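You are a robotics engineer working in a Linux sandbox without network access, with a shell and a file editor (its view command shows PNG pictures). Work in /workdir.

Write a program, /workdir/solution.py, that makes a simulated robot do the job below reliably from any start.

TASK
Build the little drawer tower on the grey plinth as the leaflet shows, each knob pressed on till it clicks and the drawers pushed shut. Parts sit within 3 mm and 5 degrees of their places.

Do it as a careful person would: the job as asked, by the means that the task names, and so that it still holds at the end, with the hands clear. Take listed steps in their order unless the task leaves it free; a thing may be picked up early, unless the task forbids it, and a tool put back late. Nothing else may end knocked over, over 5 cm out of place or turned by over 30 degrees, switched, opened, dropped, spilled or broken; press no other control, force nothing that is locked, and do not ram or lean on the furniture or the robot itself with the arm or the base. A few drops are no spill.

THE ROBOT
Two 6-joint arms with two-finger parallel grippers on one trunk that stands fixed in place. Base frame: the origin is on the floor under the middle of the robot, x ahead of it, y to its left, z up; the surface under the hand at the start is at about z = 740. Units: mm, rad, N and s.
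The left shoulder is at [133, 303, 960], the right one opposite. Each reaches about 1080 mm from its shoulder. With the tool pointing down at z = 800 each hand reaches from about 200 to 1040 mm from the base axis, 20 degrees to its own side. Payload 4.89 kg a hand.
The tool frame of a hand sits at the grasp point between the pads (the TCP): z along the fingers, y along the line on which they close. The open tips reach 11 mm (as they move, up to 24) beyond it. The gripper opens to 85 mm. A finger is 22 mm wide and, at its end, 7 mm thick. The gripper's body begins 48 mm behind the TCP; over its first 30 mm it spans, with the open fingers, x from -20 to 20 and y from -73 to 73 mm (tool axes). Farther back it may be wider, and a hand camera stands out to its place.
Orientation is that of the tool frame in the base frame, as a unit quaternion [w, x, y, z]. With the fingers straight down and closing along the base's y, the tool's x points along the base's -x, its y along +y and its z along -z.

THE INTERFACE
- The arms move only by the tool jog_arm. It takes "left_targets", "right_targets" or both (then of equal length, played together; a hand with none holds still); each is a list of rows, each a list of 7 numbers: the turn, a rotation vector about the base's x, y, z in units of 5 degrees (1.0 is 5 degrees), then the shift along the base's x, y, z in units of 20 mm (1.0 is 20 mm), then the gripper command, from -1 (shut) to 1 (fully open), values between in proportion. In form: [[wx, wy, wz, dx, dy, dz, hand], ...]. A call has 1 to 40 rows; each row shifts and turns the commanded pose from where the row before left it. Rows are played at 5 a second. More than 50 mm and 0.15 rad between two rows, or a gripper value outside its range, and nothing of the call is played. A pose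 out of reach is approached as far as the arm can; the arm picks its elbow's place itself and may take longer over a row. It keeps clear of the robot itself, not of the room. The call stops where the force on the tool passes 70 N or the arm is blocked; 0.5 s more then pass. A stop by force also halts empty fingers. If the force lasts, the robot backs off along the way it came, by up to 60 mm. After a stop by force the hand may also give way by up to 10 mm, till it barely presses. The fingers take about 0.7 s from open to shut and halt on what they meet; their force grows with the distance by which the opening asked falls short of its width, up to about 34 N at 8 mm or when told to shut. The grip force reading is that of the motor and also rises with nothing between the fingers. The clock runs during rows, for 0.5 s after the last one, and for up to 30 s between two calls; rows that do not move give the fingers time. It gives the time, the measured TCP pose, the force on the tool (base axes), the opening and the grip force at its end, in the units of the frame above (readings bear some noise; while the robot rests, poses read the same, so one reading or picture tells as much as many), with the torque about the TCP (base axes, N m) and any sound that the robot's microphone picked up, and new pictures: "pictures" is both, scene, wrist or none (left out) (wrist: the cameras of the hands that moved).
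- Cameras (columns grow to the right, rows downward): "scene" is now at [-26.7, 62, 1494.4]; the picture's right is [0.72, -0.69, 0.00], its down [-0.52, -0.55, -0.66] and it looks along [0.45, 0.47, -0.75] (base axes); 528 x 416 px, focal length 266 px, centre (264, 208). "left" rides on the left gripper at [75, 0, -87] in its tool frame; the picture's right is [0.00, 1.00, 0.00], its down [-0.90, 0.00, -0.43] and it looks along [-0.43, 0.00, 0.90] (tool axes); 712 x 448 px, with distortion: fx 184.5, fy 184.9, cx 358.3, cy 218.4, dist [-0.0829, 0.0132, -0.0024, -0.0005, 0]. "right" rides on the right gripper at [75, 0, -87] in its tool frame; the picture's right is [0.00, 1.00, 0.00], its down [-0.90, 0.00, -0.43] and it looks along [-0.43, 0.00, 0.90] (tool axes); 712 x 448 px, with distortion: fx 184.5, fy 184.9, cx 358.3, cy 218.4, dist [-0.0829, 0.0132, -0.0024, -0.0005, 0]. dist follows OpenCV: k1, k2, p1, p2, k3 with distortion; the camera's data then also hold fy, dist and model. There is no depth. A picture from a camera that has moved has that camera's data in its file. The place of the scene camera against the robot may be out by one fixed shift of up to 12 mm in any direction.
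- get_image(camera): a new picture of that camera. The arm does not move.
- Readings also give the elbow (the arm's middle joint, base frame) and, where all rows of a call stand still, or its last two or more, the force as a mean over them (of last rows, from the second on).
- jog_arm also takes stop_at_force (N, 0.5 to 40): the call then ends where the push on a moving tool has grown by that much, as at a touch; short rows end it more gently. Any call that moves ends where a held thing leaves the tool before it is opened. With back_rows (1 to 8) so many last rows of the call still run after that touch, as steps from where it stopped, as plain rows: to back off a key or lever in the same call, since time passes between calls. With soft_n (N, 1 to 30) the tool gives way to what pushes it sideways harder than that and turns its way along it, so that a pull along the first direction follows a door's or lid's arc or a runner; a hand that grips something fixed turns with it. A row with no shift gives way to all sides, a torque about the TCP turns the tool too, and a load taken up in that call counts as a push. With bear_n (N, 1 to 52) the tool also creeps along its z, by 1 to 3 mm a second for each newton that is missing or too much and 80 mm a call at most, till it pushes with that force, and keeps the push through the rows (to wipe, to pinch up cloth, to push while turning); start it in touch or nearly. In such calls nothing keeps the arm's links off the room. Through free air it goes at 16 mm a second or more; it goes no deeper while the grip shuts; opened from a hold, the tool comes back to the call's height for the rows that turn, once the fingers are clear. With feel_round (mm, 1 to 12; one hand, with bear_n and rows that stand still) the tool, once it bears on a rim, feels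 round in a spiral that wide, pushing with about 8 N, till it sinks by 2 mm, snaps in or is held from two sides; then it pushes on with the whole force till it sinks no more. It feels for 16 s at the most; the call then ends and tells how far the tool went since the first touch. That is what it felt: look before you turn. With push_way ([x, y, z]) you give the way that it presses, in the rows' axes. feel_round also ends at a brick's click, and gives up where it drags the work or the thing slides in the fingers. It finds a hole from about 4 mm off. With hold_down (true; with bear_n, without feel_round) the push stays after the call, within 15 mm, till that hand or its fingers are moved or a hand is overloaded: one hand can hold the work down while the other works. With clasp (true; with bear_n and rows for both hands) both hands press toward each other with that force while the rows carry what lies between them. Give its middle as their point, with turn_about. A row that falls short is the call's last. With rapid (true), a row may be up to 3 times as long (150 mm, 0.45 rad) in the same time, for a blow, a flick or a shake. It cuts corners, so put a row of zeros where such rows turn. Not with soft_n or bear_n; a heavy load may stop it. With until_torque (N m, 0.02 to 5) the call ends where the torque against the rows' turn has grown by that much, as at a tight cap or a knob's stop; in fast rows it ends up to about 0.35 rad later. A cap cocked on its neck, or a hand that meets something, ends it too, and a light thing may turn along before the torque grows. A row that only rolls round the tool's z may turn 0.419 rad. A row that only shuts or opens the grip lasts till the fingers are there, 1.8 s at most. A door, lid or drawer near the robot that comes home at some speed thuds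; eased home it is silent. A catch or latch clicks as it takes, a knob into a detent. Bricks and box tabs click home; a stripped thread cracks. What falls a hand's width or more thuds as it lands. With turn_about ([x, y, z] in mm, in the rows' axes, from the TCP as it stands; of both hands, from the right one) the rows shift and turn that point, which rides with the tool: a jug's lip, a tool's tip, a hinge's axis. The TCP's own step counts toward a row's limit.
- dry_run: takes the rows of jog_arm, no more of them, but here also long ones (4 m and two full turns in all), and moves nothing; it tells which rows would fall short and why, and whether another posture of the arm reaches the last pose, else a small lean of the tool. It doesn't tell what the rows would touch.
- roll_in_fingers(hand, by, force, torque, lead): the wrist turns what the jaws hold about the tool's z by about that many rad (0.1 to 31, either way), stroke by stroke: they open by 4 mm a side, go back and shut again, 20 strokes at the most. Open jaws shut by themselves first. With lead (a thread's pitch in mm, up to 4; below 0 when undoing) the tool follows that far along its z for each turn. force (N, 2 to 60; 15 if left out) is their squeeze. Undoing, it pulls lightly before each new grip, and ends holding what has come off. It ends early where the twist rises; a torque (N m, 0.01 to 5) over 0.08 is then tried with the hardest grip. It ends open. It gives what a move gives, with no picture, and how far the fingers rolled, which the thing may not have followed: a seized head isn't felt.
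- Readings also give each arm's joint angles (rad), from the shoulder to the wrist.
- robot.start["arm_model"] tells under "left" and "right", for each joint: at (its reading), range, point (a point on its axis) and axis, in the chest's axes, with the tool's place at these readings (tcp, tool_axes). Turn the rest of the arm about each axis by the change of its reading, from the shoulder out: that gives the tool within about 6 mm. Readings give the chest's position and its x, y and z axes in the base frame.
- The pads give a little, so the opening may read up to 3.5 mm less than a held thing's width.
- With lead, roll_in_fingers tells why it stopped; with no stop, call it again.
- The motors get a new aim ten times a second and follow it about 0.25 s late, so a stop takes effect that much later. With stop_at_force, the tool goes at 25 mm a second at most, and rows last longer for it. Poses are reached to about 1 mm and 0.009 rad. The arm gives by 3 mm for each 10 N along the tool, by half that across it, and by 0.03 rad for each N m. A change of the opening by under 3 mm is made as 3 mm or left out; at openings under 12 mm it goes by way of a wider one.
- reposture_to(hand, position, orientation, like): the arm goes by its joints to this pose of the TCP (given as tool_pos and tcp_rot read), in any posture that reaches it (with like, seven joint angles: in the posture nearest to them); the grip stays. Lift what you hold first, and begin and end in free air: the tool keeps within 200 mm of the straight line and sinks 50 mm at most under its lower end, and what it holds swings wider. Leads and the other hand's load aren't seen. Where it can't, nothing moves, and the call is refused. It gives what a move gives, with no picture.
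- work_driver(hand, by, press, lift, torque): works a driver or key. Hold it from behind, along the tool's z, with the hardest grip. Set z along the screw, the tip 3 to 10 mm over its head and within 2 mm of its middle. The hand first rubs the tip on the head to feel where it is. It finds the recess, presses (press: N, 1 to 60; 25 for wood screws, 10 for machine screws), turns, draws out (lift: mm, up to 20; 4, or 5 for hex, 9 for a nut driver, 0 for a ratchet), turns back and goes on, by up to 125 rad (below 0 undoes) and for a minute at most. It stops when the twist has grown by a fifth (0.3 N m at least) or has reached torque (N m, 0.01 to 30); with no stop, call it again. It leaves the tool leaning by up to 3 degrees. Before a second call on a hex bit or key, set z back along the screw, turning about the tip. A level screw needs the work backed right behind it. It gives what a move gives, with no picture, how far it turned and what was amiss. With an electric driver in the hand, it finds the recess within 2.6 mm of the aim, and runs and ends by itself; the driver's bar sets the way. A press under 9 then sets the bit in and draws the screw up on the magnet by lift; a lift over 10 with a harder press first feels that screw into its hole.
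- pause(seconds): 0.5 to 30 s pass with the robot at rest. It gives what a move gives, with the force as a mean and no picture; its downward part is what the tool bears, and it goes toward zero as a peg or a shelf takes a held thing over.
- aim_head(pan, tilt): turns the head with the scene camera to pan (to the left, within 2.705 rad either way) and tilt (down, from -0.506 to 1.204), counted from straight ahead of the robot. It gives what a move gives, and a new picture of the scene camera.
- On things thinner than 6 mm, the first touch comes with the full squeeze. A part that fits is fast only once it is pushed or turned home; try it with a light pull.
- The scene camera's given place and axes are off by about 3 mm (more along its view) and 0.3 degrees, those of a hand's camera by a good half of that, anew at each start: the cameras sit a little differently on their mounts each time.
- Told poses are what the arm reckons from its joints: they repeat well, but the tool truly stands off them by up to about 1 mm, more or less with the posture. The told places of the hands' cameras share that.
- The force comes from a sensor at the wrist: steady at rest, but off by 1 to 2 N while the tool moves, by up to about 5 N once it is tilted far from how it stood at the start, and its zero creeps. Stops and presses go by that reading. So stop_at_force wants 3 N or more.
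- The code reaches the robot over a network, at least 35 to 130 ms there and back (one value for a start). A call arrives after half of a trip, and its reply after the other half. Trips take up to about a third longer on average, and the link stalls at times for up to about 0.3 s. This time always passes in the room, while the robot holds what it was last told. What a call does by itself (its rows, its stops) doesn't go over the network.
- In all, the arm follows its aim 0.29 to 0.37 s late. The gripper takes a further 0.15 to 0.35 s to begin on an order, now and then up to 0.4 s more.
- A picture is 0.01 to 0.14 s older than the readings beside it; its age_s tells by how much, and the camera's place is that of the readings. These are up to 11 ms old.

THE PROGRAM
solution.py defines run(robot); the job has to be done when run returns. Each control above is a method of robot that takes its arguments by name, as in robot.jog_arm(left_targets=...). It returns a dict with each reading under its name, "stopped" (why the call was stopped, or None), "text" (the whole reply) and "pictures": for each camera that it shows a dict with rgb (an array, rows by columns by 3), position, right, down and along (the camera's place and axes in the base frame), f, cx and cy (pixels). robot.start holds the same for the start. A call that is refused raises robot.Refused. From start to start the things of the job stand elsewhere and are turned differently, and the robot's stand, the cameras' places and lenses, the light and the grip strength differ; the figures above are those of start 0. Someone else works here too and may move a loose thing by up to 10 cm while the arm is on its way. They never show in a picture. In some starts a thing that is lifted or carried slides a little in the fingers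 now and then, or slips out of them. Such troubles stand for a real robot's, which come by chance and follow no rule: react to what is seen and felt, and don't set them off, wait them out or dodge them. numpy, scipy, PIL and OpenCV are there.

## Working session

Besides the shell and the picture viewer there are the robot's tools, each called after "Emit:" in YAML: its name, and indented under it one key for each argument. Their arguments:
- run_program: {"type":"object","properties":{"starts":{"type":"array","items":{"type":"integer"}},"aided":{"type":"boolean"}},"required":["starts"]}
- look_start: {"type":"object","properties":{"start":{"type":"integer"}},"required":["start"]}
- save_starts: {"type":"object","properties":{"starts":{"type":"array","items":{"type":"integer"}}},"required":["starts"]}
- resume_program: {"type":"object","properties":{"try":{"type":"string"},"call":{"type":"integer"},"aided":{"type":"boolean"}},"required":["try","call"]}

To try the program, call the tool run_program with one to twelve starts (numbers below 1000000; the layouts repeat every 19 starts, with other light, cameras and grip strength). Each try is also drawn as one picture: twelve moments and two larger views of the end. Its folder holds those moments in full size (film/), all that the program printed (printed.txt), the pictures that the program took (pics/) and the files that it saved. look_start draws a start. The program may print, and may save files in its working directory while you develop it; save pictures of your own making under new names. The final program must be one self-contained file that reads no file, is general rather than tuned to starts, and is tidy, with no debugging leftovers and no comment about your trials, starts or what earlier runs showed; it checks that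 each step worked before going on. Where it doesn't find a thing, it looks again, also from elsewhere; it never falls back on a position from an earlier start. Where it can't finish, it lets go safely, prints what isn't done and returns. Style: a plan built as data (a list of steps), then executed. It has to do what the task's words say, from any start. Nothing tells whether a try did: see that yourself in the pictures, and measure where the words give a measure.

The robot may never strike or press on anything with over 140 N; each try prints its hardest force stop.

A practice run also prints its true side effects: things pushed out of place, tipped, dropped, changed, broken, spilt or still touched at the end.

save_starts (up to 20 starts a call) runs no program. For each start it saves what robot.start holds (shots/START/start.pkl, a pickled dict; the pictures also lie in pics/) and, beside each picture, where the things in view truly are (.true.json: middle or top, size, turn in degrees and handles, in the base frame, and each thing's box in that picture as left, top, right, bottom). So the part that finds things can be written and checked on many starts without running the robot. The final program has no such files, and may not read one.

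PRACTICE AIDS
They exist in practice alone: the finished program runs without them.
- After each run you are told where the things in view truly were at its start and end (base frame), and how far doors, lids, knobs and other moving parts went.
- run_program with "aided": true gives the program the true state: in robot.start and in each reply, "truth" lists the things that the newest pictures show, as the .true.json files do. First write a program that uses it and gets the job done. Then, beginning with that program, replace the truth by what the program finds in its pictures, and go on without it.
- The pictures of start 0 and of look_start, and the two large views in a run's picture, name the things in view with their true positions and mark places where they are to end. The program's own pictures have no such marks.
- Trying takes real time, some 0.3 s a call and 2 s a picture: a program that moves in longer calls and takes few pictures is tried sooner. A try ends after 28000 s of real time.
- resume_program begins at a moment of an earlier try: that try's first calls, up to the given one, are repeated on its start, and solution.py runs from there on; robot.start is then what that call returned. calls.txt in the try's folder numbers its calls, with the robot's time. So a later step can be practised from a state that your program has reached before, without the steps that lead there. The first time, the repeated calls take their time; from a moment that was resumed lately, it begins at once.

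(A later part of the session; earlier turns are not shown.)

```bash
cd /workdir; cat src/d_vision.py src/e_finding.py
```

```text
# ---------------------------------------------------------------- seeing

Fit = namedtuple('Fit', 'pose support seen')          # support: share of the visible edges that the pictures show

SIGHT = 750.0                                         # a camera tells little of what lies further off


def camera_pose(picture):
    return aim(picture['along'], np.array(picture['right']), picture['position'])


class View:
    """A hand camera's picture with its geometry; lens is the camera's pose in the tool's axes."""

    def __init__(self, picture, tool, lens, opening):
        self.picture, self.camera = picture, tool @ lens
        self.eye, self.tool, self.opening = self.camera[:3, 3], tool, opening
        self.focal = np.array([picture['f'], picture.get('fy', picture['f'])])
        self.centre = np.array([picture['cx'], picture['cy']]) - 0.5
        self.distortion = picture.get('dist', [0.0] * 5)
        self.pads, self.load = pads(opening), []

    def rgb(self):
        return np.ascontiguousarray(self.picture['rgb'], np.float32)

    def hsv(self):
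        return cv2.cvtColor(cv2.GaussianBlur(self.rgb, (0, 0), 0.8), cv2.COLOR_RGB2HSV)

    def project(self, points):
        """Pixels of points; those behind the camera land far outside the picture."""
        local = (points - self.eye) @ self.camera[:3, :3]
        depth = np.maximum(local[..., 2], 1e-3 * np.linalg.norm(local, axis=-1) + 1e-6)
        x, y = np.clip(local[..., 0] / depth, -4, 4), np.clip(local[..., 1] / depth, -4, 4)
        k1, k2, p1, p2, k3 = self.distortion
        r2 = x * x + y * y
        scale = 1 + r2 * (k1 + r2 * (k2 + r2 * k3))
        return np.stack([x * scale + 2 * p1 * x * y + p2 * (r2 + 2 * x * x),
                         y * scale + p1 * (r2 + 2 * y * y) + 2 * p2 * x * y], -1) * self.focal + self.centre

    def frames(self, pixels):
        return np.all((pixels > 4) & (pixels < np.array(self.picture['rgb'].shape[1::-1]) - 5), -1)

    def behind_hand(self, points):
        to_tool = inverse(self.tool)
        eye, local = carry(to_tool, self.eye[None])[0], carry(to_tool, points)
        balls = np.array([b for b in hand_balls(self.opening)[1] if b[0] < 40])
        rays, offsets = local - eye, balls[:, :3] - eye
        nearest = unit(rays) @ offsets.T
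        hit = (np.sum(offsets ** 2, -1) - nearest ** 2 < (balls[:, 3] + 1) ** 2) & (nearest > 0)
        hidden = (hit & (nearest < np.linalg.norm(rays, axis=-1)[..., None] + 10)).any(-1)
        return hidden | self.pads.hides(eye, local, 1.2)

    def in_sight(self, points, others):
        clear = self.frames(self.project(points)) & ~self.behind_hand(points)
        for other, where in [*others, *self.load]:
            back = inverse(where)
            clear[clear] = ~other.hides(carry(back, self.eye[None])[0], carry(back, points[clear]), -0.4)
        return clear

    def sample(self, pixels, image=None, method=cv2.INTER_LINEAR):
        image = self.rgb if image is None else image
        grid = pixels.reshape(len(pixels), -1, 2).astype(np.float32)
        values = cv2.remap(image, grid, None, method, borderMode=cv2.BORDER_REPLICATE)
        return values.reshape(pixels.shape[:-1] + image.shape[2:])

    def rays(self, pixels):
        lens = np.array([[self.focal[0], 0, self.centre[0]], [0, self.focal[1], self.centre[1]], [0, 0, 1]])
        flat = cv2.undistortPointsIter(pixels[:, None], lens, np.array(self.distortion, float), None, None,
                                       (cv2.TERM_CRITERIA_COUNT, 25, 0))[:, 0]
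        return unit(np.column_stack([flat, np.ones(len(flat))]) @ self.camera[:3, :3].T)

    def edgels(self):
        """Rays through the picture's edge pixels, and rays one pixel further along each edge."""
        level = 600 * np.log(cv2.GaussianBlur(self.rgb, (0, 0), 0.7) + 35)
        gx, gy = (cv2.Sobel(level, cv2.CV_32F, *order) for order in ((1, 0), (0, 1)))
        rows, columns = np.nonzero(cv2.Canny(gx.astype(np.int16), gy.astype(np.int16), 90, 170, L2gradient=True))
        xx, xy, yy = (cv2.blur(g.sum(-1), (3, 3))[rows, columns] for g in (gx * gx, gx * gy, gy * gy))
        along = heading(np.degrees(0.5 * np.arctan2(2 * xy, xx - yy)) + 90)[:, :2]
        pixels = np.column_stack([columns, rows]).astype(float)
        rays = self.rays(pixels)
        free = ~self.behind_hand(self.eye + 400 * rays)
        return rays[free], self.rays(pixels + along)[free]

    def edgels_on(self, height):
        """Where the edge pixels would lie on a level plane, and their directions there in degrees."""
        rays, further = self.edgels
        near = (height - self.eye[2]) * rays[:, 2] > (height - self.eye[2]) ** 2 / SIGHT
        a, b = (self.eye[:2] + r[near, :2] * (height - self.eye[2]) / r[near, 2:] for r in (rays, further))
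        return a, np.degrees(np.arctan2(*(b - a).T[::-1]))

    def edges(self, shape, T, others):
        """The shape's edge points in the base frame, their directions, which are in sight and which are grooves."""
        points, along, _, shows = shape.seen_from(carry(inverse(T), self.eye[None])[0])
        points, along = carry(T, points), along @ T[:3, :3].T
        if shape is not self.pads:
            shows[shows] = self.in_sight(points[shows], others)
        rows = shows.sum(1) >= 3
        return points[rows], along[rows], shows[rows], shape.groove[rows]


def crowding(pixels):
    """How many edge pieces fall on the same pixels as each piece, itself included."""
    middles, spans = pixels.mean(1), 1.25 * (pixels[:, -1] - pixels[:, 0])
    along, lengths = unit(spans), np.linalg.norm(spans, axis=-1) + 1e-3
    ahead, aside = (axis @ middles.T - np.sum(axis * middles, 1)[:, None] for axis in (along, along[:, ::-1] * (1, -1)))
    shared = np.clip(np.add.outer(lengths, lengths) / 2 - np.abs(ahead), 0, np.minimum.outer(lengths, lengths))
    return np.maximum(np.sum(shared * np.exp(-(aside / 1.2) ** 2) * (along @ along.T) ** 4, 1) / lengths, 1)


def steps_near(view, points, along, shows, groove, pivot, doubt):
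    """For each edge piece: how its pixel moves with the pose, and the steps in the picture that lie near it."""
    pixels = view.project(points)
    rates = np.stack([view.project(points + 0.1 * axis) - pixels for axis in (X, Y, Z)], -1) / 0.1
    tangent = np.einsum('cpij,cpj->cpi', rates, along)
    normal = unit(tangent) @ [[0, -1], [1, 0]]
    gain = np.einsum('cpi,cpij->cpj', normal, rates)
    share = (shows / shows.sum(1, keepdims=True))[..., None]
    motion = np.sum(np.concatenate([gain, np.cross(points - pivot, gain)], -1) * share, 1)
    reach = np.clip(2.5 * np.linalg.norm(motion @ doubt, axis=1) + 2, 3, 16)
    offsets = np.arange(-2 * math.ceil(reach.max()) - 2, 2 * math.ceil(reach.max()) + 3) / 2
    strips = view.sample(pixels[:, :, None] + normal[:, :, None] * offsets[:, None], method=cv2.INTER_CUBIC)
    profile = np.sum(strips * share[..., None], 1)
    slope = np.linalg.norm(profile[:, 2:] - profile[:, :-2], axis=-1)
    before, here, after = slope[:, :-2], slope[:, 1:-1], slope[:, 2:]
    places = offsets[2:-2] + 0.25 * (before - after) / np.minimum(before - 2 * here + after, -1e-6)
    contrast = here / (np.linalg.norm(profile[:, 2:-2], axis=-1) + 60)
    strength = contrast ** 2 / (contrast ** 2 + 0.025 ** 2) * (0.7 + 0.3 * np.minimum(contrast / 0.15, 1))
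    strength *= (here > before) & (here >= after) & (np.abs(offsets[2:-2]) <= reach[:, None])
    best = np.argsort(-strength, 1)[:, :6]
    length = np.linalg.norm(pixels[:, -1] - pixels[:, 0], axis=-1) * shows.mean(1)
    return (motion, np.take_along_axis(places, best, 1), np.take_along_axis(strength, best, 1),
            np.minimum(length / 8, 1) * np.where(groove, 0.5, 1) / crowding(pixels))


def fit(shape, guess, views, mm, degrees, others=(), axes=np.eye(3), rounds=3, centre=None):
    """The pose near the guess at which the shape's edges meet those in the views; others may hide some of them.

    mm and degrees tell how far off the guess may be along and about each of the axes, which meet in the centre.
    """
    doubt = np.kron(np.eye(2), axes) * np.concatenate([np.broadcast_to(mm, 3), np.radians(np.broadcast_to(degrees, 3))])
    centre = centre_of(shape, guess) if centre is None else centre
    state, T, wide = np.zeros(6), guess, True
    for _ in range(rounds):
        pivot = centre + doubt[:3] @ state
        sights = [(view, *view.edges(shape, T, others)) for view in views]
        found = [steps_near(*sight, pivot, doubt * (1 if wide else 0.15)) for sight in sights if len(sight[1])]
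        if not found:
            return Fit(guess, 0.0, 0.0)
        motion, places, strength, weight = map(np.concatenate, zip(*found))
        motion = motion @ doubt
        states = state + np.random.default_rng(0).normal(size=(60 if wide else 1, 6)) * wide
        states[0] = state
        for blur in (2.5, 2.0, 1.5, 1.1, 0.8, 0.6, 0.5) if wide else (0.8, 0.6, 0.5, 0.45):
            misses = places - ((states - state) @ motion.T)[..., None]
            pull = strength * np.exp(-0.5 * (misses / blur) ** 2)
            pull *= weight[:, None] / (pull.sum(-1, keepdims=True) + 0.25) / blur ** 2
            stiffness = np.einsum('tc,ci,cj->tij', pull.sum(-1), motion, motion, optimize=True) + np.eye(6)
            force = np.sum(pull * misses, -1) @ motion - states
            states = states + np.linalg.solve(stiffness, force[..., None])[..., 0]
        misses = places - ((states - state) @ motion.T)[..., None]
        matched = np.max(strength * np.exp(-0.5 * (misses / 0.6) ** 2), -1) @ weight
        best = np.argmax(matched - 0.25 * np.sum(states ** 2, 1))
        wide = wide and np.abs(motion @ (states[best] - state)).max() > 5
        state = states[best]
        change = doubt @ state
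        T = pose(Rotation.from_rotvec(change[3:]).as_matrix(), centre + change[:3]) @ shift(-centre) @ guess
    return Fit(T, matched[best] / weight.sum(), weight.sum())


def judge(shape, T, views, others):
    """Support and amount of the edges seen at a pose, allowing each view its own small error."""
    fits = [fit(shape, T, [view], 0.8, 0.3, others, rounds=1) for view in views]
    seen = sum(f.seen for f in fits)
    return sum(f.support * f.seen for f in fits) / max(seen, 1e-6), seen


def colourful(hsv):
    """How much each colour looks like that of a drawer, under warm or cold light. Glare may be any colour."""
    hue, saturation, brightness = np.moveaxis(hsv, -1, 0)
    within = np.maximum(36 - angle_between(hue, 168), 70 - angle_between(hue, 312))
    coloured = np.clip(within / 8, 0, 1) * np.clip((saturation - 0.1) / 0.1, 0, 1)
    return np.maximum(coloured, 0.5 * (brightness * (1 - saturation) > 220))


def grey(hsv):
    """How much each colour looks grey or white under the room's light."""
    return np.clip((0.36 - hsv[..., 1]) / 0.1, 0, 1)


def colours_on(shape, T, views, others):
    """Hue, saturation and brightness at spots all over what shows of the shape."""
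    inner = shape.middle + 0.8 * shape.half * grid(*[np.linspace(-1, 1, 5)] * 3)
    colours = [np.zeros((0, 3))]
    for view in views:
        spots = carry(T, inner[shape.hides(carry(inverse(T), view.eye[None])[0], inner, 2.0)])
        spots = spots[view.in_sight(spots, others)]
        if len(spots):
            colours.append(view.sample(view.project(spots), view.hsv, cv2.INTER_NEAREST))
    return np.vstack(colours)


def coverage(shape, T, views, likeness, others):
    """How much of what shows of the shape has the right colour."""
    return np.mean([0.5, *likeness(colours_on(shape, T, views, others))])


def landmarks(shape, rest):
    """Points on the edges that show from above, their directions (NaN if steep), and points within the outline."""
    points, along, out, shows = shape.seen_from(carry(inverse(rest), 5000 * Z[None])[0])
    points, along, out = carry(rest, points[:, 2]), along[:, 2] @ rest[:3, :3].T, out[:, 2] @ rest[:3, :3].T
    keep = shows[:, 2] & ~shape.groove & (out[:, 2] > (-0.3 if shape in (KNOB, LEAFLET) else 0.3))
    if shape is LEAFLET:
        keep &= points[:, 2] < 125
    points, along = points[keep], along[keep]
    angles = np.where(np.abs(along[:, 2]) > 0.45, np.nan, np.degrees(np.arctan2(along[:, 1], along[:, 0])))
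    return points, angles, 0.7 * points[::3] + 0.3 * (points.max(0) + points.min(0)) / 2


def likely_places(shape, lies, likeness, views, centre, radius, count, things=(), floor=DESK_HEIGHT + TRAY_FLOOR / 2):
    """Poses around a centre at which the shape's upper edges and colour show in the views, best first.

    lies: pairs of a pose in which the shape may rest around the origin, and the headings at which to try it.
    things: shapes with their poses, where it cannot be. floor: the height of what it lies on.
    """
    cell = float(np.clip(shape.half.max() / 18, 1.5, 5))
    border, size = int(np.linalg.norm(shape.half + np.abs(shape.middle) * (1, 1, 0)) / cell) + 4, int(2 * radius / cell)
    corner = centre[:2] - radius - border * cell
    spots = corner + cell * np.moveaxis(np.indices((size + 2 * border,) * 2), 0, -1)

    @functools.cache
    def evidence(level):
        """On a level plane: twelve maps of edges by direction, one of any edges, and one of the colour."""
        height = floor + cell * level
        votes, watchers = np.zeros((14,) + spots.shape[:2], np.float32), np.float32(0.3)
        plane = np.dstack([spots, np.full(spots.shape[:2], height)])
        for view in views:
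            pixels, distance = view.project(plane), np.linalg.norm(plane - view.eye, axis=-1)
            free = cv2.resize(np.float32(~view.behind_hand(plane[::4, ::4])), distance.shape[::-1])
            weight = view.frames(pixels) * (distance < SIGHT) * free * np.float32(np.minimum(300 / distance, 1) ** 2)
            edgels, directions = view.edgels_on(height)
            index = np.round((edgels - corner) / cell).astype(int)
            within = np.all((index >= 0) & (index < len(spots)), 1)
            marks = np.zeros((13,) + spots.shape[:2], np.float32)
            for nudge in (-8, 8):
                marks[np.round((directions[within] + nudge) / 15).astype(int) % 12, *index[within].T] = 1
            marks[12] = marks.max(0)
            for layer, mark in zip(votes, marks):
                layer += weight * (0.3 * mark + 0.7 * cv2.dilate(mark, np.ones((3, 3), np.uint8)))
            votes[13] += weight * likeness(view.sample(pixels, view.hsv, cv2.INTER_NEAREST))
            watchers = watchers + weight
        return np.uint8(255 * votes / watchers)

    def gather(points, layers, yaw):
        total = np.zeros((size, size), np.float32)
        for (i, j, k), layer in zip(np.round(carry(turn(Z, yaw), points) / cell).astype(int), layers):
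            total += evidence(k)[int(layer), border + i:border + i + size, border + j:border + j + size]
        return total / 255 / len(points)

    places, near = [], int(max(5, 0.3 * shape.half.max() / cell))
    middles, free = spots[border:-border, border:-border], np.ones((size, size), bool)
    for other, where in things:
        local = carry(inverse(where), np.dstack([middles, np.full(free.shape, centre_of(other, where)[2])]))
        free &= np.any(np.abs(local - other.middle) > other.half + 0.7 * shape.half.min(), -1)
    for rest, turns in lies:
        points, angles, inner = landmarks(shape, rest)
        scores = np.array([gather(points, np.nan_to_num(np.round((angles + yaw) / 15) % 12, nan=12), yaw)
                           * (0.2 + gather(inner, [13] * len(inner), yaw)) * free for yaw in turns])
        for _ in range(count // len(lies) + 2):
            k, i, j = np.unravel_index(scores.argmax(), scores.shape)
            place = shift([*spots[i + border, j + border], floor])
            places.append((scores[k, i, j], place @ turn(Z, turns[k]) @ rest))
            similar = angle_between(turns, turns[k]) < 25
            scores[similar, max(i - near, 0):i + near + 1, max(j - near, 0):j + near + 1] = 0
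    return [T for score, T in sorted(places, key=first, reverse=True) if score > 0]


# ---------------------------------------------------------------- finding the things

Kind = namedtuple('Kind', 'shape likeness period doubtful rests lookalikes')


def resting(shape, R):
    """The shape turned like this and set on the origin."""
    corners = carry(R, np.vstack([carry(s.pose, grid(*np.outer(s.half, (-1, 1)))) for s in shape.solids]))
    return shift(-np.append(carry(R, shape.middle[None])[0, :2], corners[:, 2].min())) @ R


def kind(shape, likeness, period, doubtful, rests=(np.eye(4),), lookalikes=()):
    """period: the turn about its z after which it is the same; rests: how it can lie, the usual way first."""
    return Kind(shape, likeness, period, doubtful, [resting(shape, R) for R in rests], lookalikes)


BOX_RESTS = [turn(X, 0), turn(X, -90), turn(Y, 90), turn(Y, -90), turn(X, 180)]
KINDS = {
    'frame tray': kind(tray(310, 310), grey, 90, 0.3),
    'drawer tray': kind(tray(220, 270), grey, 180, 0.3),
    'leaflet': kind(LEAFLET, grey, 360, 0.55),
    'plinth': kind(PLINTH, grey, 180, 0.48, lookalikes=(90,)),
    'frame': kind(FRAME, grey, 360, 0.47, BOX_RESTS, (90, 180, 270)),
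    'top': kind(TOP, grey, 180, 0.45, BOX_RESTS[::4], (90,)),
    'knob': kind(KNOB, grey, 0, 0.45, turn(Y, [0, 70, 90, 180])),
    'drawer': kind(DRAWER, colourful, 360, 0.48, [BOX_RESTS[1], BOX_RESTS[0], *BOX_RESTS[2:]]),
}
HUES = {'pink drawer': 348, 'teal drawer': 167, 'purple drawer': 288}


@functools.cache
def kind_of(name):
    return next(sort for word, sort in KINDS.items() if word in name)


def shape_of(name):
    return kind_of(name).shape


def neighbours(shape, T, things):
    """Those of the things (shape, pose) that stand near enough to hide some of this one."""
    reach = shape.half.max() + 120
    return [(other, where) for other, where in things if other.half.max() < 100 or other is LEAFLET
            if np.linalg.norm(centre_of(other, where) - centre_of(shape, T)) < other.half.max() + reach]


def overlap(shape, T, other, where):
    """Whether two things would be in one another; what lies on a tray or in the top is not."""
    if other.half[2] < 6 < shape.half[2] and shape is not PLINTH or shape.half[2] < 6 < other.half[2]:
        return False
    local = carry(inverse(where) @ T, shape.middle + 0.7 * shape.half * grid(*[np.linspace(-1, 1, 5)] * 3))
    if other is LEAFLET:
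        return np.any(local[:, 2] < 1.7 * (local[:, 1] + 96), where=np.all(np.abs(local[:, :2]) < (210, 96), 1))
    within = np.all(np.abs(local - other.middle) < other.half, 1)
    return np.any(within & ~inside(other.hollow, local) if other is TOP and shape is not TOP else within)


def best_views(shape, T, views, others, count=4):
    """The views that show most of the shape, near ones first."""
    def worth(view):
        points = carry(T, shape.corners)
        return view.in_sight(points, others).sum() / np.linalg.norm(points.mean(0) - view.eye) ** 2
    return sorted(views, key=worth, reverse=True)[:count]


def hollowness(T, views, others):
    """Above zero where the pictures show a drawer open as at this pose: by its inner corners and by uneven shade."""
    votes, mouth = 0.0, grid(range(-43, 44, 8), range(5, 108, 8), [DRAWER_HEIGHT])
    for view in views:
        facing = unit(view.eye - centre_of(DRAWER, T)) @ T[:3, 2]
        points, along, shows, inner = view.edges(DRAWER, T, others)
        spots = mouth[view.in_sight(carry(T, mouth), others)]
        if facing > 0.12 and inner.any():
            _, places, strength, weight = steps_near(view, points[inner], along[inner], shows[inner], True, T[:3, 3],
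                                                     np.zeros((6, 6)))
            votes += min(facing, 0.4) * (np.max(strength * np.exp(-0.5 * (places / 1.2) ** 2), -1) - 0.48) @ weight
        if facing > 0.12 and len(spots) > len(mouth) / 4:
            shade = np.log(view.sample(view.project(carry(T, spots)), view.hsv)[:, 2] + 8)
            uneven = np.abs(shade - spots @ np.linalg.lstsq(spots, shade, rcond=None)[0]).mean()
            votes += 0.3 * len(spots) / len(mouth) * math.log(np.clip(uneven / 0.075, 0.5, 2))
    return votes


def lacks_stud(T, view):
    """Whether a near view shows a plain face where the stud of a drawer that lies at this pose should be."""
    level = np.log(view.rgb.sum(-1) + 60)
    relief = np.abs(cv2.GaussianBlur(level, (0, 0), 1.3) - cv2.GaussianBlur(level, (0, 0), 3))
    spots = carry(T, grid(range(-5, 6), (-5, -3, -1), range(16, 26)))
    return (T[2, 1] > -0.7 and view.in_sight(spots, [(DRAWER, T)]).mean() > 0.3
            and view.sample(view.project(spots), relief).max() < 0.04)


def inspect(sort, guess, views, things, lean=1.5):
    """Fits a thing near a rough guess that may lean by so many degrees. Returns a score up to 1, and the pose."""
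    shape = sort.shape
    others = neighbours(shape, guess, things)
    views = best_views(shape, guess, views, others)
    loose = np.clip(shape.half.max() / 12, 2.5, 8)
    rise, swing = max(2.5, shape.half.max() * math.radians(lean)), max(3, lean, 110 / shape.half.max())
    T = fit(shape, guess, views, (loose, loose, rise), (lean, lean, swing), others, rounds=3 + (lean > 2)).pose
    support, seen = judge(shape, T, views, others)
    enough = min(shape.half.max() / 3, 15)
    return support * seen / (seen + enough) * min(1.0, coverage(shape, T, views, sort.likeness, others) / 0.8), T


def right_way_round(sort, T, views, things):
    """The pose, or that of its lookalikes which the pictures bear out best."""
    shape = sort.shape
    if shape is DRAWER:
        flipped = T @ shift(shape.middle) @ turn(Y, 180) @ shift(-shape.middle)
        return max(T, flipped, key=lambda each: hollowness(each, views, neighbours(shape, T, things)))
    if not sort.lookalikes or T[2, 2] < 0.9:
        return T
    return max((inspect(sort, T @ turn(Z, angle), views, things) for angle in (0, *sort.lookalikes)), key=first)[1]


def lies_of(sort, mess):
    """How a thing may lie, with the headings to try: as usual (mess 0), on any side (1), or leaning as well (2)."""
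    rests = sort.rests[:None if mess else 1]
    if mess > 1 and sort.shape is not KNOB:
        rests = rests + [resting(sort.shape, turn(axis, angle) @ R)
                         for R in rests for axis in (X, Y) for angle in (-30, -15, 15, 30, 45)]
    step = np.clip(330 // sort.shape.half.max(), 3, 30)
    return [(R, np.arange(0, sort.period or 1 if abs(R[2, 2]) > 0.999 else 360, step)) for R in rests]


def by_colour(found, names, views, things):
    """The same finds, the drawers among them named by their hues. The light shifts these, but keeps their order."""
    drawers, hues = [name for name in found if name in HUES], []
    for name in drawers:
        others = things + [(shape_of(other), T) for other, T in found.items() if other != name]
        colours = colours_on(DRAWER, found[name], views, neighbours(DRAWER, found[name], others))
        hues.append(bearing((colourful(colours) * colours[:, 1]) @ heading(colours[:, 0])))
    best = min(itertools.permutations([name for name in names if name in HUES], len(drawers)),
               key=lambda order: sum(angle_between(hue, HUES[name]) ** 2 for hue, name in zip(hues, order)))
    if drawers: log('   hues', best, np.round(hues))  #DBG
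    return {dict(zip(drawers, best)).get(name, name): T for name, T in found.items()}


def candidates(sort, count, views, centre, radius, things, mess):
    """Rough poses at which a kind of thing may lie, clear of the known things."""
    solid = [(shape, T) for shape, T in things if 6 < shape.half[2] < 100 and sort.shape.half[2] > 6]
    guesses = likely_places(sort.shape, lies_of(sort, mess), sort.likeness, views, centre, radius, 2 * count, solid)
    return [T for T in guesses if not any(overlap(sort.shape, T, *thing) for thing in things)][:count]


def recognise(names, views, centre, radius, things, mess=0, hints=(), lenience=0.0):
    """Poses of the named things around a centre, among known things (shape, pose). Those not seen are left out.

    hints are pairs of a name and a pose that is worth trying for it. The usual way to lie is preferred.
    Lenience does not go for knobs: the corner of a tray looks too much like one.
    """
    offers = []
    for sort in KINDS.values():
        number = sum(kind_of(name) is sort for name in names)
        if number:
            guesses = [T for name, T in hints if kind_of(name) is sort]
            for level in {0, mess}:
                guesses += candidates(sort, 6 + 6 * number + 6 * level, views, centre, radius, things, level)
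            tried = sorted((inspect(sort, T, views, things) for T in guesses), key=first, reverse=True)
            if mess:
                tried += [inspect(sort, T, views, things, 7) for _, T in tried[:4 * mess + 2 * number]]
            usual = sort.rests[0][2, :3]
            offers += [(score, T, sort, score + 0.05 * (T[2, :3] @ usual > 0.9)) for score, T in tried]
    found = {}
    for score, T, sort, _ in sorted(offers, key=lambda offer: -offer[3]):
        free = [name for name in names if kind_of(name) is sort and name not in found]
        rivals = [thing for thing in things if thing[0] is sort.shape] + [(shape_of(n), at) for n, at in found.items()]
        needed = sort.doubtful - lenience * (sort.shape is not KNOB)
        if free and score > needed and not any(overlap(sort.shape, T, *each) for each in rivals):
            found[free[0]] = T
            log('   found', free[0], round(score, 2), centre_of(sort.shape, T).round(), T[2, :3].round(2))  #DBG
    found = by_colour(found, names, views, things)
    return {name: right_way_round(kind_of(name), T, views,
                                  things + [(shape_of(n), at) for n, at in found.items() if n != name])
            for name, T in found.items()}


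def find_tower(stack, guess, views, things):
    """The pose of what has been built, up to a hand's width from the guess; the guess itself if nothing shows."""
    sort = Kind(stack, lambda hsv: np.ones_like(hsv[..., 0]), 360, 0.36, [], (90,) * (len(stack.parts) == 1))
    score, T = inspect(sort, guess, views, things)
    lies = [(np.eye(4), bearing(guess[:3, 0]) + np.arange(-45, 46, 5))]
    guesses = likely_places(stack, lies, sort.likeness, views, guess[:3, 3], 130, 6)
    better, elsewhere = max((inspect(sort, each, views, things) for each in guesses), key=first, default=(0, T))
    log('   find tower', round(score, 2), round(better, 2), show(inverse(guess) @ T), show(inverse(guess) @ elsewhere))  #DBG
    if better > max(score, sort.doubtful) + 0.05:
        return right_way_round(sort, elsewhere, views, things)
    return T if score > sort.doubtful else guess
```

```bash
cd /workdir; cat src/f_room.py src/h_arm.py
```

```text
# ---------------------------------------------------------------- room to move

LOWEST = np.array([-2.2, -0.55, 0.2, -1.05, 0.55, -3.0])          # joint angles that keep the arm off itself
HIGHEST = np.array([2.2, 1.5, 2.72, 4.6, 2.5, 3.0])
LEVERS = np.array([650.0, 650.0, 500.0, 300.0, 270.0, 130.0])     # about how far a joint moves the hand for each rad
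TUCKED = np.array([-0.25, 1.8, 1.55, 1.57])                       # the middle joints of an arm that is drawn in
LINKS = [(0, 1, 62, 3), (1, 2, 70, 2), (2, 3, 50, 7), (3, 4, 58, 3), (4, 5, 58, 3)]     # corners, radius, balls
AMPLE, SAFE = 40.0, 14.0                                          # room that counts as plenty; room kept on the way


def capsule(a, b, radius):
    length = np.linalg.norm(b - a)
    return Solid(aim(b - a + 1e-6, np.array([0.6, 0.5, 0.4]), (a + b) / 2), radius + length / 2 * Z, radius)


def arm_solids(side, q, opening):
    T, corners = posture(side, q)
    hand = [capsule(*carry(T, np.array(ends, float)), radius) for ends, radius in (
        ([(0, 0, -HAND), (0, 0, -100)], 45), ([(-40, 0, -100), (78, 0, -100)], 30), ([(0, -45, -65), (0, 45, -65)], 28),
        *(([(0, s * (opening / 2 + 15), -35), (0, s * (opening / 2 + 4), 12)], 18) for s in (-1, 1)))]
    return hand + [capsule(corners[i], corners[j], radius + 10) for i, j, radius, _ in LINKS]


@functools.cache
def walls_of(shape):
    """The shape as plain solids."""
    if not shape.hollow:
        return shape.solids
    outer, inner = ([s.pose[:3, 3] - s.half, s.pose[:3, 3] + s.half] for s in (shape.solids[0], shape.hollow))
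    walls = [block(*[(outer[end][k], inner[end][k]) if k == axis else (outer[0][k], outer[1][k]) for k in range(3)])
             for axis in range(3) for end in (0, 1) if abs(outer[end][axis] - inner[end][axis]) > 0.5]
    return walls + shape.solids[1:]


@functools.cache
def skin(shape):
    """Points all over the box around the shape, closer together on its edges than on its faces."""
    faces, edges = (grid(*(np.linspace(-1, 1, 2 + int(2 * h / step)) for h in shape.half)) for step in (25, 11))
    points = [faces[np.sum(np.abs(faces) == 1, 1) == 1], edges[np.sum(np.abs(edges) == 1, 1) > 1]]
    return shape.middle + shape.half * np.vstack(points)


class Obstacles:
    def __init__(self, solids):
        poses, half, self.rounding = (np.array(column, np.float32) for column in zip(*solids))
        self.axes, self.centres = poses[:, :3, :3], poses[:, :3, 3]
        self.span = np.einsum('mij,mj->mi', np.abs(self.axes), half)
        self.core = np.maximum(half - self.rounding[:, None], 0)

    def gaps(self, points, radii=0.0):
        """The room between each ball and the nearest obstacle, at most AMPLE."""
        if points.size > 30000 and len(points) > 1:
            return np.concatenate([self.gaps(half, radii) for half in np.array_split(points, 2)])
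        flat = points.reshape(-1, 3).astype(np.float32)
        radii = np.broadcast_to(np.float32(radii), points.shape[:-1]).ravel()
        i, j = np.nonzero(flat[:, 2, None] - radii[:, None] < self.centres[:, 2] + self.span[:, 2] + AMPLE)
        for k in range(3):
            near = np.abs(flat[i, k] - self.centres[j, k]) < self.span[j, k] + radii[i] + AMPLE
            i, j = i[near], j[near]
        beyond = np.abs(np.einsum('ni,nij->nj', flat[i] - self.centres[j], self.axes[j])) - self.core[j]
        distance = np.linalg.norm(np.maximum(beyond, 0), axis=1) + np.minimum(beyond.max(1), 0)
        gaps = np.full(len(flat), AMPLE, np.float32)
        np.minimum.at(gaps, i, distance - self.rounding[j] - radii[i])
        return gaps.reshape(points.shape[:-1])


def ease(side, q):
    """How far postures are from the joints' limits and from touching the arm itself, roughly in rad."""
    T, corners = posture(side, np.nan_to_num(q))
    hand = carry(T, np.array([(0, 0, 0), (0, 0, -100), LENS]))

    def distance(a, b):
        a, along = a[..., None, :], (b - a)[..., None, :]
        s = np.clip(np.sum((hand - a) * along, -1) / np.sum(along ** 2, -1), 0, 1)
        return np.linalg.norm(hand - a - s[..., None] * along, axis=-1)

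    base = MOUNT * MIRROR[side]
    own = np.concatenate([distance(corners[..., 0, :], corners[..., 1, :]) - (220, 160, 160),
                          distance(base - 250 * Z, base + 60 * Z) - (260, 200, 200),
                          distance(corners[..., 2, :], corners[..., 3, :]) - (150, 135, 120)], -1)
    limits = np.concatenate([q - LOWEST, HIGHEST - q, 3.3 - q[..., 1:2] - q[..., 2:3], own / 100], -1)
    return np.nan_to_num(limits.min(-1), nan=-1.0)


def room(side, q, opening, obstacles):
    """The room around each ball of the fingers, and around each of the rest of the hand and the arm."""
    T, corners = posture(side, q)
    fingers, rest = hand_balls(opening)
    arm = [corners[..., i, :] * (1 - s) + corners[..., j, :] * s
           for i, j, _, count in LINKS for s in np.arange(1, count + 1) / count]
    points = np.concatenate([carry(T, fingers[:, :3]), carry(T, rest[:, :3]), np.stack(arm, -2)], -2)
    radii = np.concatenate([fingers[:, 3], rest[:, 3] + 1, [r + 10 for *_, r, count in LINKS for _ in range(count)]])
    gaps = obstacles.gaps(points, radii)
    return gaps[..., :len(fingers)], gaps[..., len(fingers):]


def strain(side, paths, opening, obstacles):
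    """A cost for each short path of tool poses: low with room and easy joints, infinite where it cannot be gone."""
    q = joints_for(side, paths)
    slack = ease(side, q).min(-1)
    good = (slack > 0) & (np.abs(np.diff(q, axis=-2)).max((-1, -2), initial=0) < 1.2)
    cost = np.full(good.shape, np.inf)
    if good.any():
        fingers, rest = (gaps.min(1) for gaps in room(side, q[good], opening, obstacles))
        tight = 0.5 * np.sum(np.exp(-np.abs(rest) / 7) - math.exp(-AMPLE / 7), 1) + 2 * np.exp(-fingers.min(1) / 3)
        cost[good] = np.where((fingers.min(1) > -1) & (rest.min(1) > 0), tight + 2 * np.exp(-slack[good] / 0.1), np.inf)
    return cost


def route(side, start, end, opening, obstacles, load=None):
    """Postures to pass between two postures, or None. load: points of what the hand holds, in the tool's axes."""
    def gaps(q):
        held = [] if load is None else [obstacles.gaps(carry(posture(side, q)[0], load))]
        return np.hstack([*room(side, q, opening, obstacles), *held])

    def length(a, b):
        return np.linalg.norm((a - b) * LEVERS, axis=-1)

    ends = np.array([start, end])
    given, slack = gaps(ends), min(ease(side, ends).min(), 0.02) - 0.02
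    given = (np.minimum(given, given.min(1, keepdims=True) + 16) + given.min(1, keepdims=True)) / 2

    def free(q):
        """Near its ends the way need not have more room than they give."""
        needed = np.minimum(np.min(given - 1.5 + 0.08 * length(q[:, None], ends)[..., None], 1), SAFE)
        return np.all(gaps(q) >= needed, 1) & (ease(side, q) >= slack)

    def passable(a, b):
        return free(np.linspace(a, b, 3 + int(length(a, b) / 22))).all()

    def cut_short(path):
        if len(path) < 3:
            return path
        far = next(k for k in range(len(path) - 1, 0, -1) if k == 1 or passable(path[0], path[k]))
        return path[:1] + cut_short(path[far:])

    if passable(start, end):
        return [start, end]
    for count, spread, stride in ((80, 60.0, np.inf), (400, 160.0, 400.0)):      # long strides are seldom free
        share = np.clip(CHANCE.uniform(-0.4, 1.4, (count, 1)), 0, 1)
        q = start + share * (end - start) + CHANCE.normal(size=(count, 6)) * spread * CHANCE.random((count, 1)) / LEVERS
        raised = joints_for(side, shift(CHANCE.uniform(0, 150 + spread, (count, 1)) * Z) @ posture(side, q)[0])
        q[:, 1:5] += np.minimum(CHANCE.uniform(0, 1.4, (count, 1)), 1) * (TUCKED - q[:, 1:5])
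        q = np.vstack([raised[np.isfinite(raised).all(1)], q[::3]])
        nodes = np.vstack([ends, q[free(q)]])
        lengths, known = length(nodes[:, None], nodes), set()
        lengths += 80 + lengths ** 2 / stride
        for _ in range(count * 3):
            before = dijkstra(lengths, indices=1, return_predecessors=True)[1]
            path = [0]
            while path[-1] not in (1, -9999):
                path.append(before[path[-1]])
            if path[-1] != 1:
                break
            for i, j in set(zip(path, path[1:])) - known:
                if not passable(nodes[i], nodes[j]):
                    lengths[i, j] = lengths[j, i] = np.inf
                    break
                known.add((i, j))
            else:
                return cut_short(list(nodes[path]))
    return None


# ---------------------------------------------------------------- moving an arm

SLIDES = [(0.7, 0.2, 0.1, 3), (4, 5, 0.1, 4), (2, 3, 5, 6), (9, 14, 0.1, 6)]     # mm, swing and sag in degrees, rounds


class Setback(Exception):
    """Something did not go as it should."""


class Arm:
    """One arm with its gripper and camera. `pose` is as measured; `target` is where the last row aimed."""

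    def __init__(self, robot, side, world, doubts):
        self.robot, self.side, self.world = robot, side, world
        self.doubts = doubts                          # where it notes a part that slips out, or a touch by the hand
        self.part = self.grip = self.taken = None     # the part held; the tool's pose in its axes; the Way of taking it
        self.sure = True                              # whether that grip can be trusted
        self.note(robot.start)
        self.target, self.opening = self.pose, self.width
        self.picture = robot.start['pictures'][side]
        self.lens = inverse(self.pose) @ camera_pose(self.picture)
        view = self.view(self.pose)
        fingers = fit(view.pads, self.pose, [view], 2.5, 0.1, axes=self.pose[:3, :3])
        if fingers.support > 0.5:
            self.lens = inverse(fingers.pose) @ view.camera

    def note(self, reply):
        w, x, y, z = reply[f'{self.side}_tcp_rot']
        self.pose = pose(Rotation.from_quat([x, y, z, w]).as_matrix(), reply[f'{self.side}_tool_pos'])
        self.width = reply[f'{self.side}_gripper_width']
        self.force = np.array(reply[f'{self.side}_contact_force'])
        self.world.clicked |= bool(re.search('^heard.*(snap|click)', reply.get('text', ''), re.MULTILINE))

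    @property
    def joints(self):
        near = joints_for(self.side, shift(np.outer([0, -3, -10], unit(self.target[:3, 3]))) @ self.target)
        return near[np.isfinite(near).all(1).argmax()]

    @property
    def held(self):
        """The pose of the part in the hand."""
        return self.pose @ inverse(self.grip)

    def solids(self):
        solids = arm_solids(self.side, self.joints, self.width)
        return solids + (moved(walls_of(shape_of(self.part)), self.held) if self.part else [])

    def play(self, poses, **options):
        """Goes through the poses, one in each row. Returns whether the arm went all the way."""
        poses = np.concatenate([self.target[None], poses])
        turns, shifts = twist(poses[:-1], poses[1:])
        hand = np.full(len(turns), min(2 * self.opening / FULL_OPENING - 1, 1))
        rows = np.column_stack([np.degrees(turns) / 5, shifts / 20, hand])
        for some_rows in np.array_split(rows, math.ceil(len(rows) / 40)):
            try:
                reply = self.robot.jog_arm(**{f'{self.side}_targets': some_rows.tolist()}, **options)
            except self.robot.Refused as refusal:
                self.target = self.pose
                raise Setback(f'a move was refused ({refusal})') from None
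            self.note(reply)
            if reply['stopped']:
                break
        turn_off, shift_off = twist(poses[-1], self.pose)
        self.target = self.pose
        if not reply['stopped'] and np.linalg.norm(shift_off) < 1.5:      # half of a small miss is the joints' play
            self.target = pose(Rotation.from_rotvec(-turn_off / 2).as_matrix() @ self.pose[:3, :3],
                               self.pose[:3, 3] - shift_off / 2)
        if self.part and self.width < 0.4 * self.taken.grips.width:
            name, self.part = self.part, None
            self.doubts[name] = self.held
            raise Setback(f'the {name} slipped out of the fingers')
        return not reply['stopped']

    def rest(self, rows, **options):
        return self.play(np.array([self.target] * rows), **options)

    def shut_to(self, opening):
        self.opening = opening
        self.rest(5)

    def go(self, poses):
        """Goes through the poses and makes sure that the hand has come to the last one, without touching anything."""
        way = np.concatenate([self.target[None], poses])
        went = self.play(poses)
        if not went or np.linalg.norm(self.force) > 10:
            self.doubts['hand'] = self.pose
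            row = apart(way, self.pose)[0].argmin()
            earlier = np.flatnonzero(apart(way[:row], self.pose)[0] > 30) if row else []
            self.play(between(self.target, way[max(earlier, default=0)])[1:])
            raise Setback(f'the {self.side} hand was stopped on its way')
        if 2 < apart(self.pose, poses[-1])[0] < 25:
            self.play(between(self.target, poses[-1])[[-1, -1]])
        mm, degrees = apart(self.pose, poses[-1])
        if mm > 4 or degrees > 2:
            raise Setback(f'the {self.side} hand did not arrive')

    def straight(self, *goals, step=25.0):
        legs = [between(a, b, step, 5.0)[1:] for a, b in zip([self.target, *goals], goals)]
        self.go(np.concatenate([rows for leg in legs for rows in (leg, leg[-1:])]))

    def follow(self, postures):
        legs = []
        for a, b in zip(postures, postures[1:]):
            fine = posture(self.side, np.linspace(a, b, 41))[0]
            mm, degrees = apart(fine[:-1], fine[1:])
            leg = posture(self.side, np.linspace(a, b, 2 + int(40 * max(mm.max() / 40, degrees.max() / 7.5))))[0]
            legs += [leg[1:], leg[-1:], leg[-1:]]
        self.go(np.concatenate(legs))

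    def feel(self, goal, newtons, step=4.0):
        """Goes straight toward the goal until it is there or meets this much force. Returns the way left."""
        self.play(between(self.target, goal, step)[1:], stop_at_force=newtons)
        return apart(self.pose, goal)[0]

    def grasp(self, name, way, goal):
        """Shuts the fingers on a part, and opens them again unless both the width and a picture bear the grip out."""
        self.shut_to(0.0)
        off, width = inverse(goal) @ self.pose, way.grips.width
        log('   width', self.width, 'at', show(off))  #DBG
        if max(width - 4, width / 2) < self.width < width + 3:
            grip = way.grip @ shift(off[:3, 3] * (1, 0, 1)) @ turn(Y, math.degrees(twist(np.eye(4), off)[0][1]))
            self.part, self.taken, self.sure = name, way._replace(grip=grip), True
            self.look()
        if not (self.part and self.sure):
            self.part = None
            self.shut_to(way.grips.opening)

    def release(self):
        """Opens the fingers and draws them back."""
        self.part = None
        self.shut_to(self.taken.grips.opening)
        self.straight(self.target @ BACK[0], step=15.0)

    def hold(self):
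        """The present grip as the only choice for the planner."""
        return [(self.side, self.taken.grips._replace(poses=self.grip[None], costs=np.zeros(1)))]

    def view(self, tool):
        """The last picture with the geometry that it has when the tool is at this pose."""
        view = View(self.picture, tool, self.lens, self.width)
        view.load = [(shape_of(self.part), tool @ inverse(self.grip))] if self.part else []
        return view

    def look(self):
        self.picture = self.robot.get_image(camera=self.side)['pictures'][self.side]
        if self.part:
            self.gauge()
        return self.view(self.pose)

    def gauge(self):
        """Measures how the part lies in the fingers: much as it was taken, unless the picture shows that it slid."""
        shape, view = shape_of(self.part), View(self.picture, self.pose, self.lens, self.width)
        guess, pinch = self.pose @ inverse(self.taken.grip), self.pose[:3, 3] + 15 * self.pose[:3, 2]
        axes = aim(self.pose[:3, 1], centre_of(shape, guess) - view.eye)[:3, :3]
        around = neighbours(shape, guess, self.world.things([self.part]))
        shows = 0.05 if shape is KNOB else 1.0        # the picture tells neither a knob's distance nor its lean
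        best, *others = (fit(shape, guess, [view], (mm * shows, mm, 0.08), shows * np.array([sag, sag, swing]), around,
                             axes, rounds, pinch) for mm, swing, sag, rounds in SLIDES)
        for found in others:
            slide = np.abs(carry(found.pose, shape.corners) - carry(best.pose, shape.corners)).max()
            if found.support > best.support + (0.05 if slide > 2 else 0.12):
                log('   SLID', f'{best.support:.2f} {found.support:.2f}', show(inverse(self.pose) @ found.pose @ self.taken.grip))  #DBG
                best, self.taken = found, self.taken._replace(grip=inverse(found.pose) @ self.pose)
        log('   in hand', self.part, f'{best.support:.2f}', [round(float(f.support), 2) for f in others], round(best.seen), 'off', show(self.taken.grip @ inverse(self.pose) @ best.pose), 'w', self.width)  #DBG
        self.grip = inverse(best.pose) @ self.pose
        self.sure &= best.support > (0.33 if shape is KNOB else 0.4)
```

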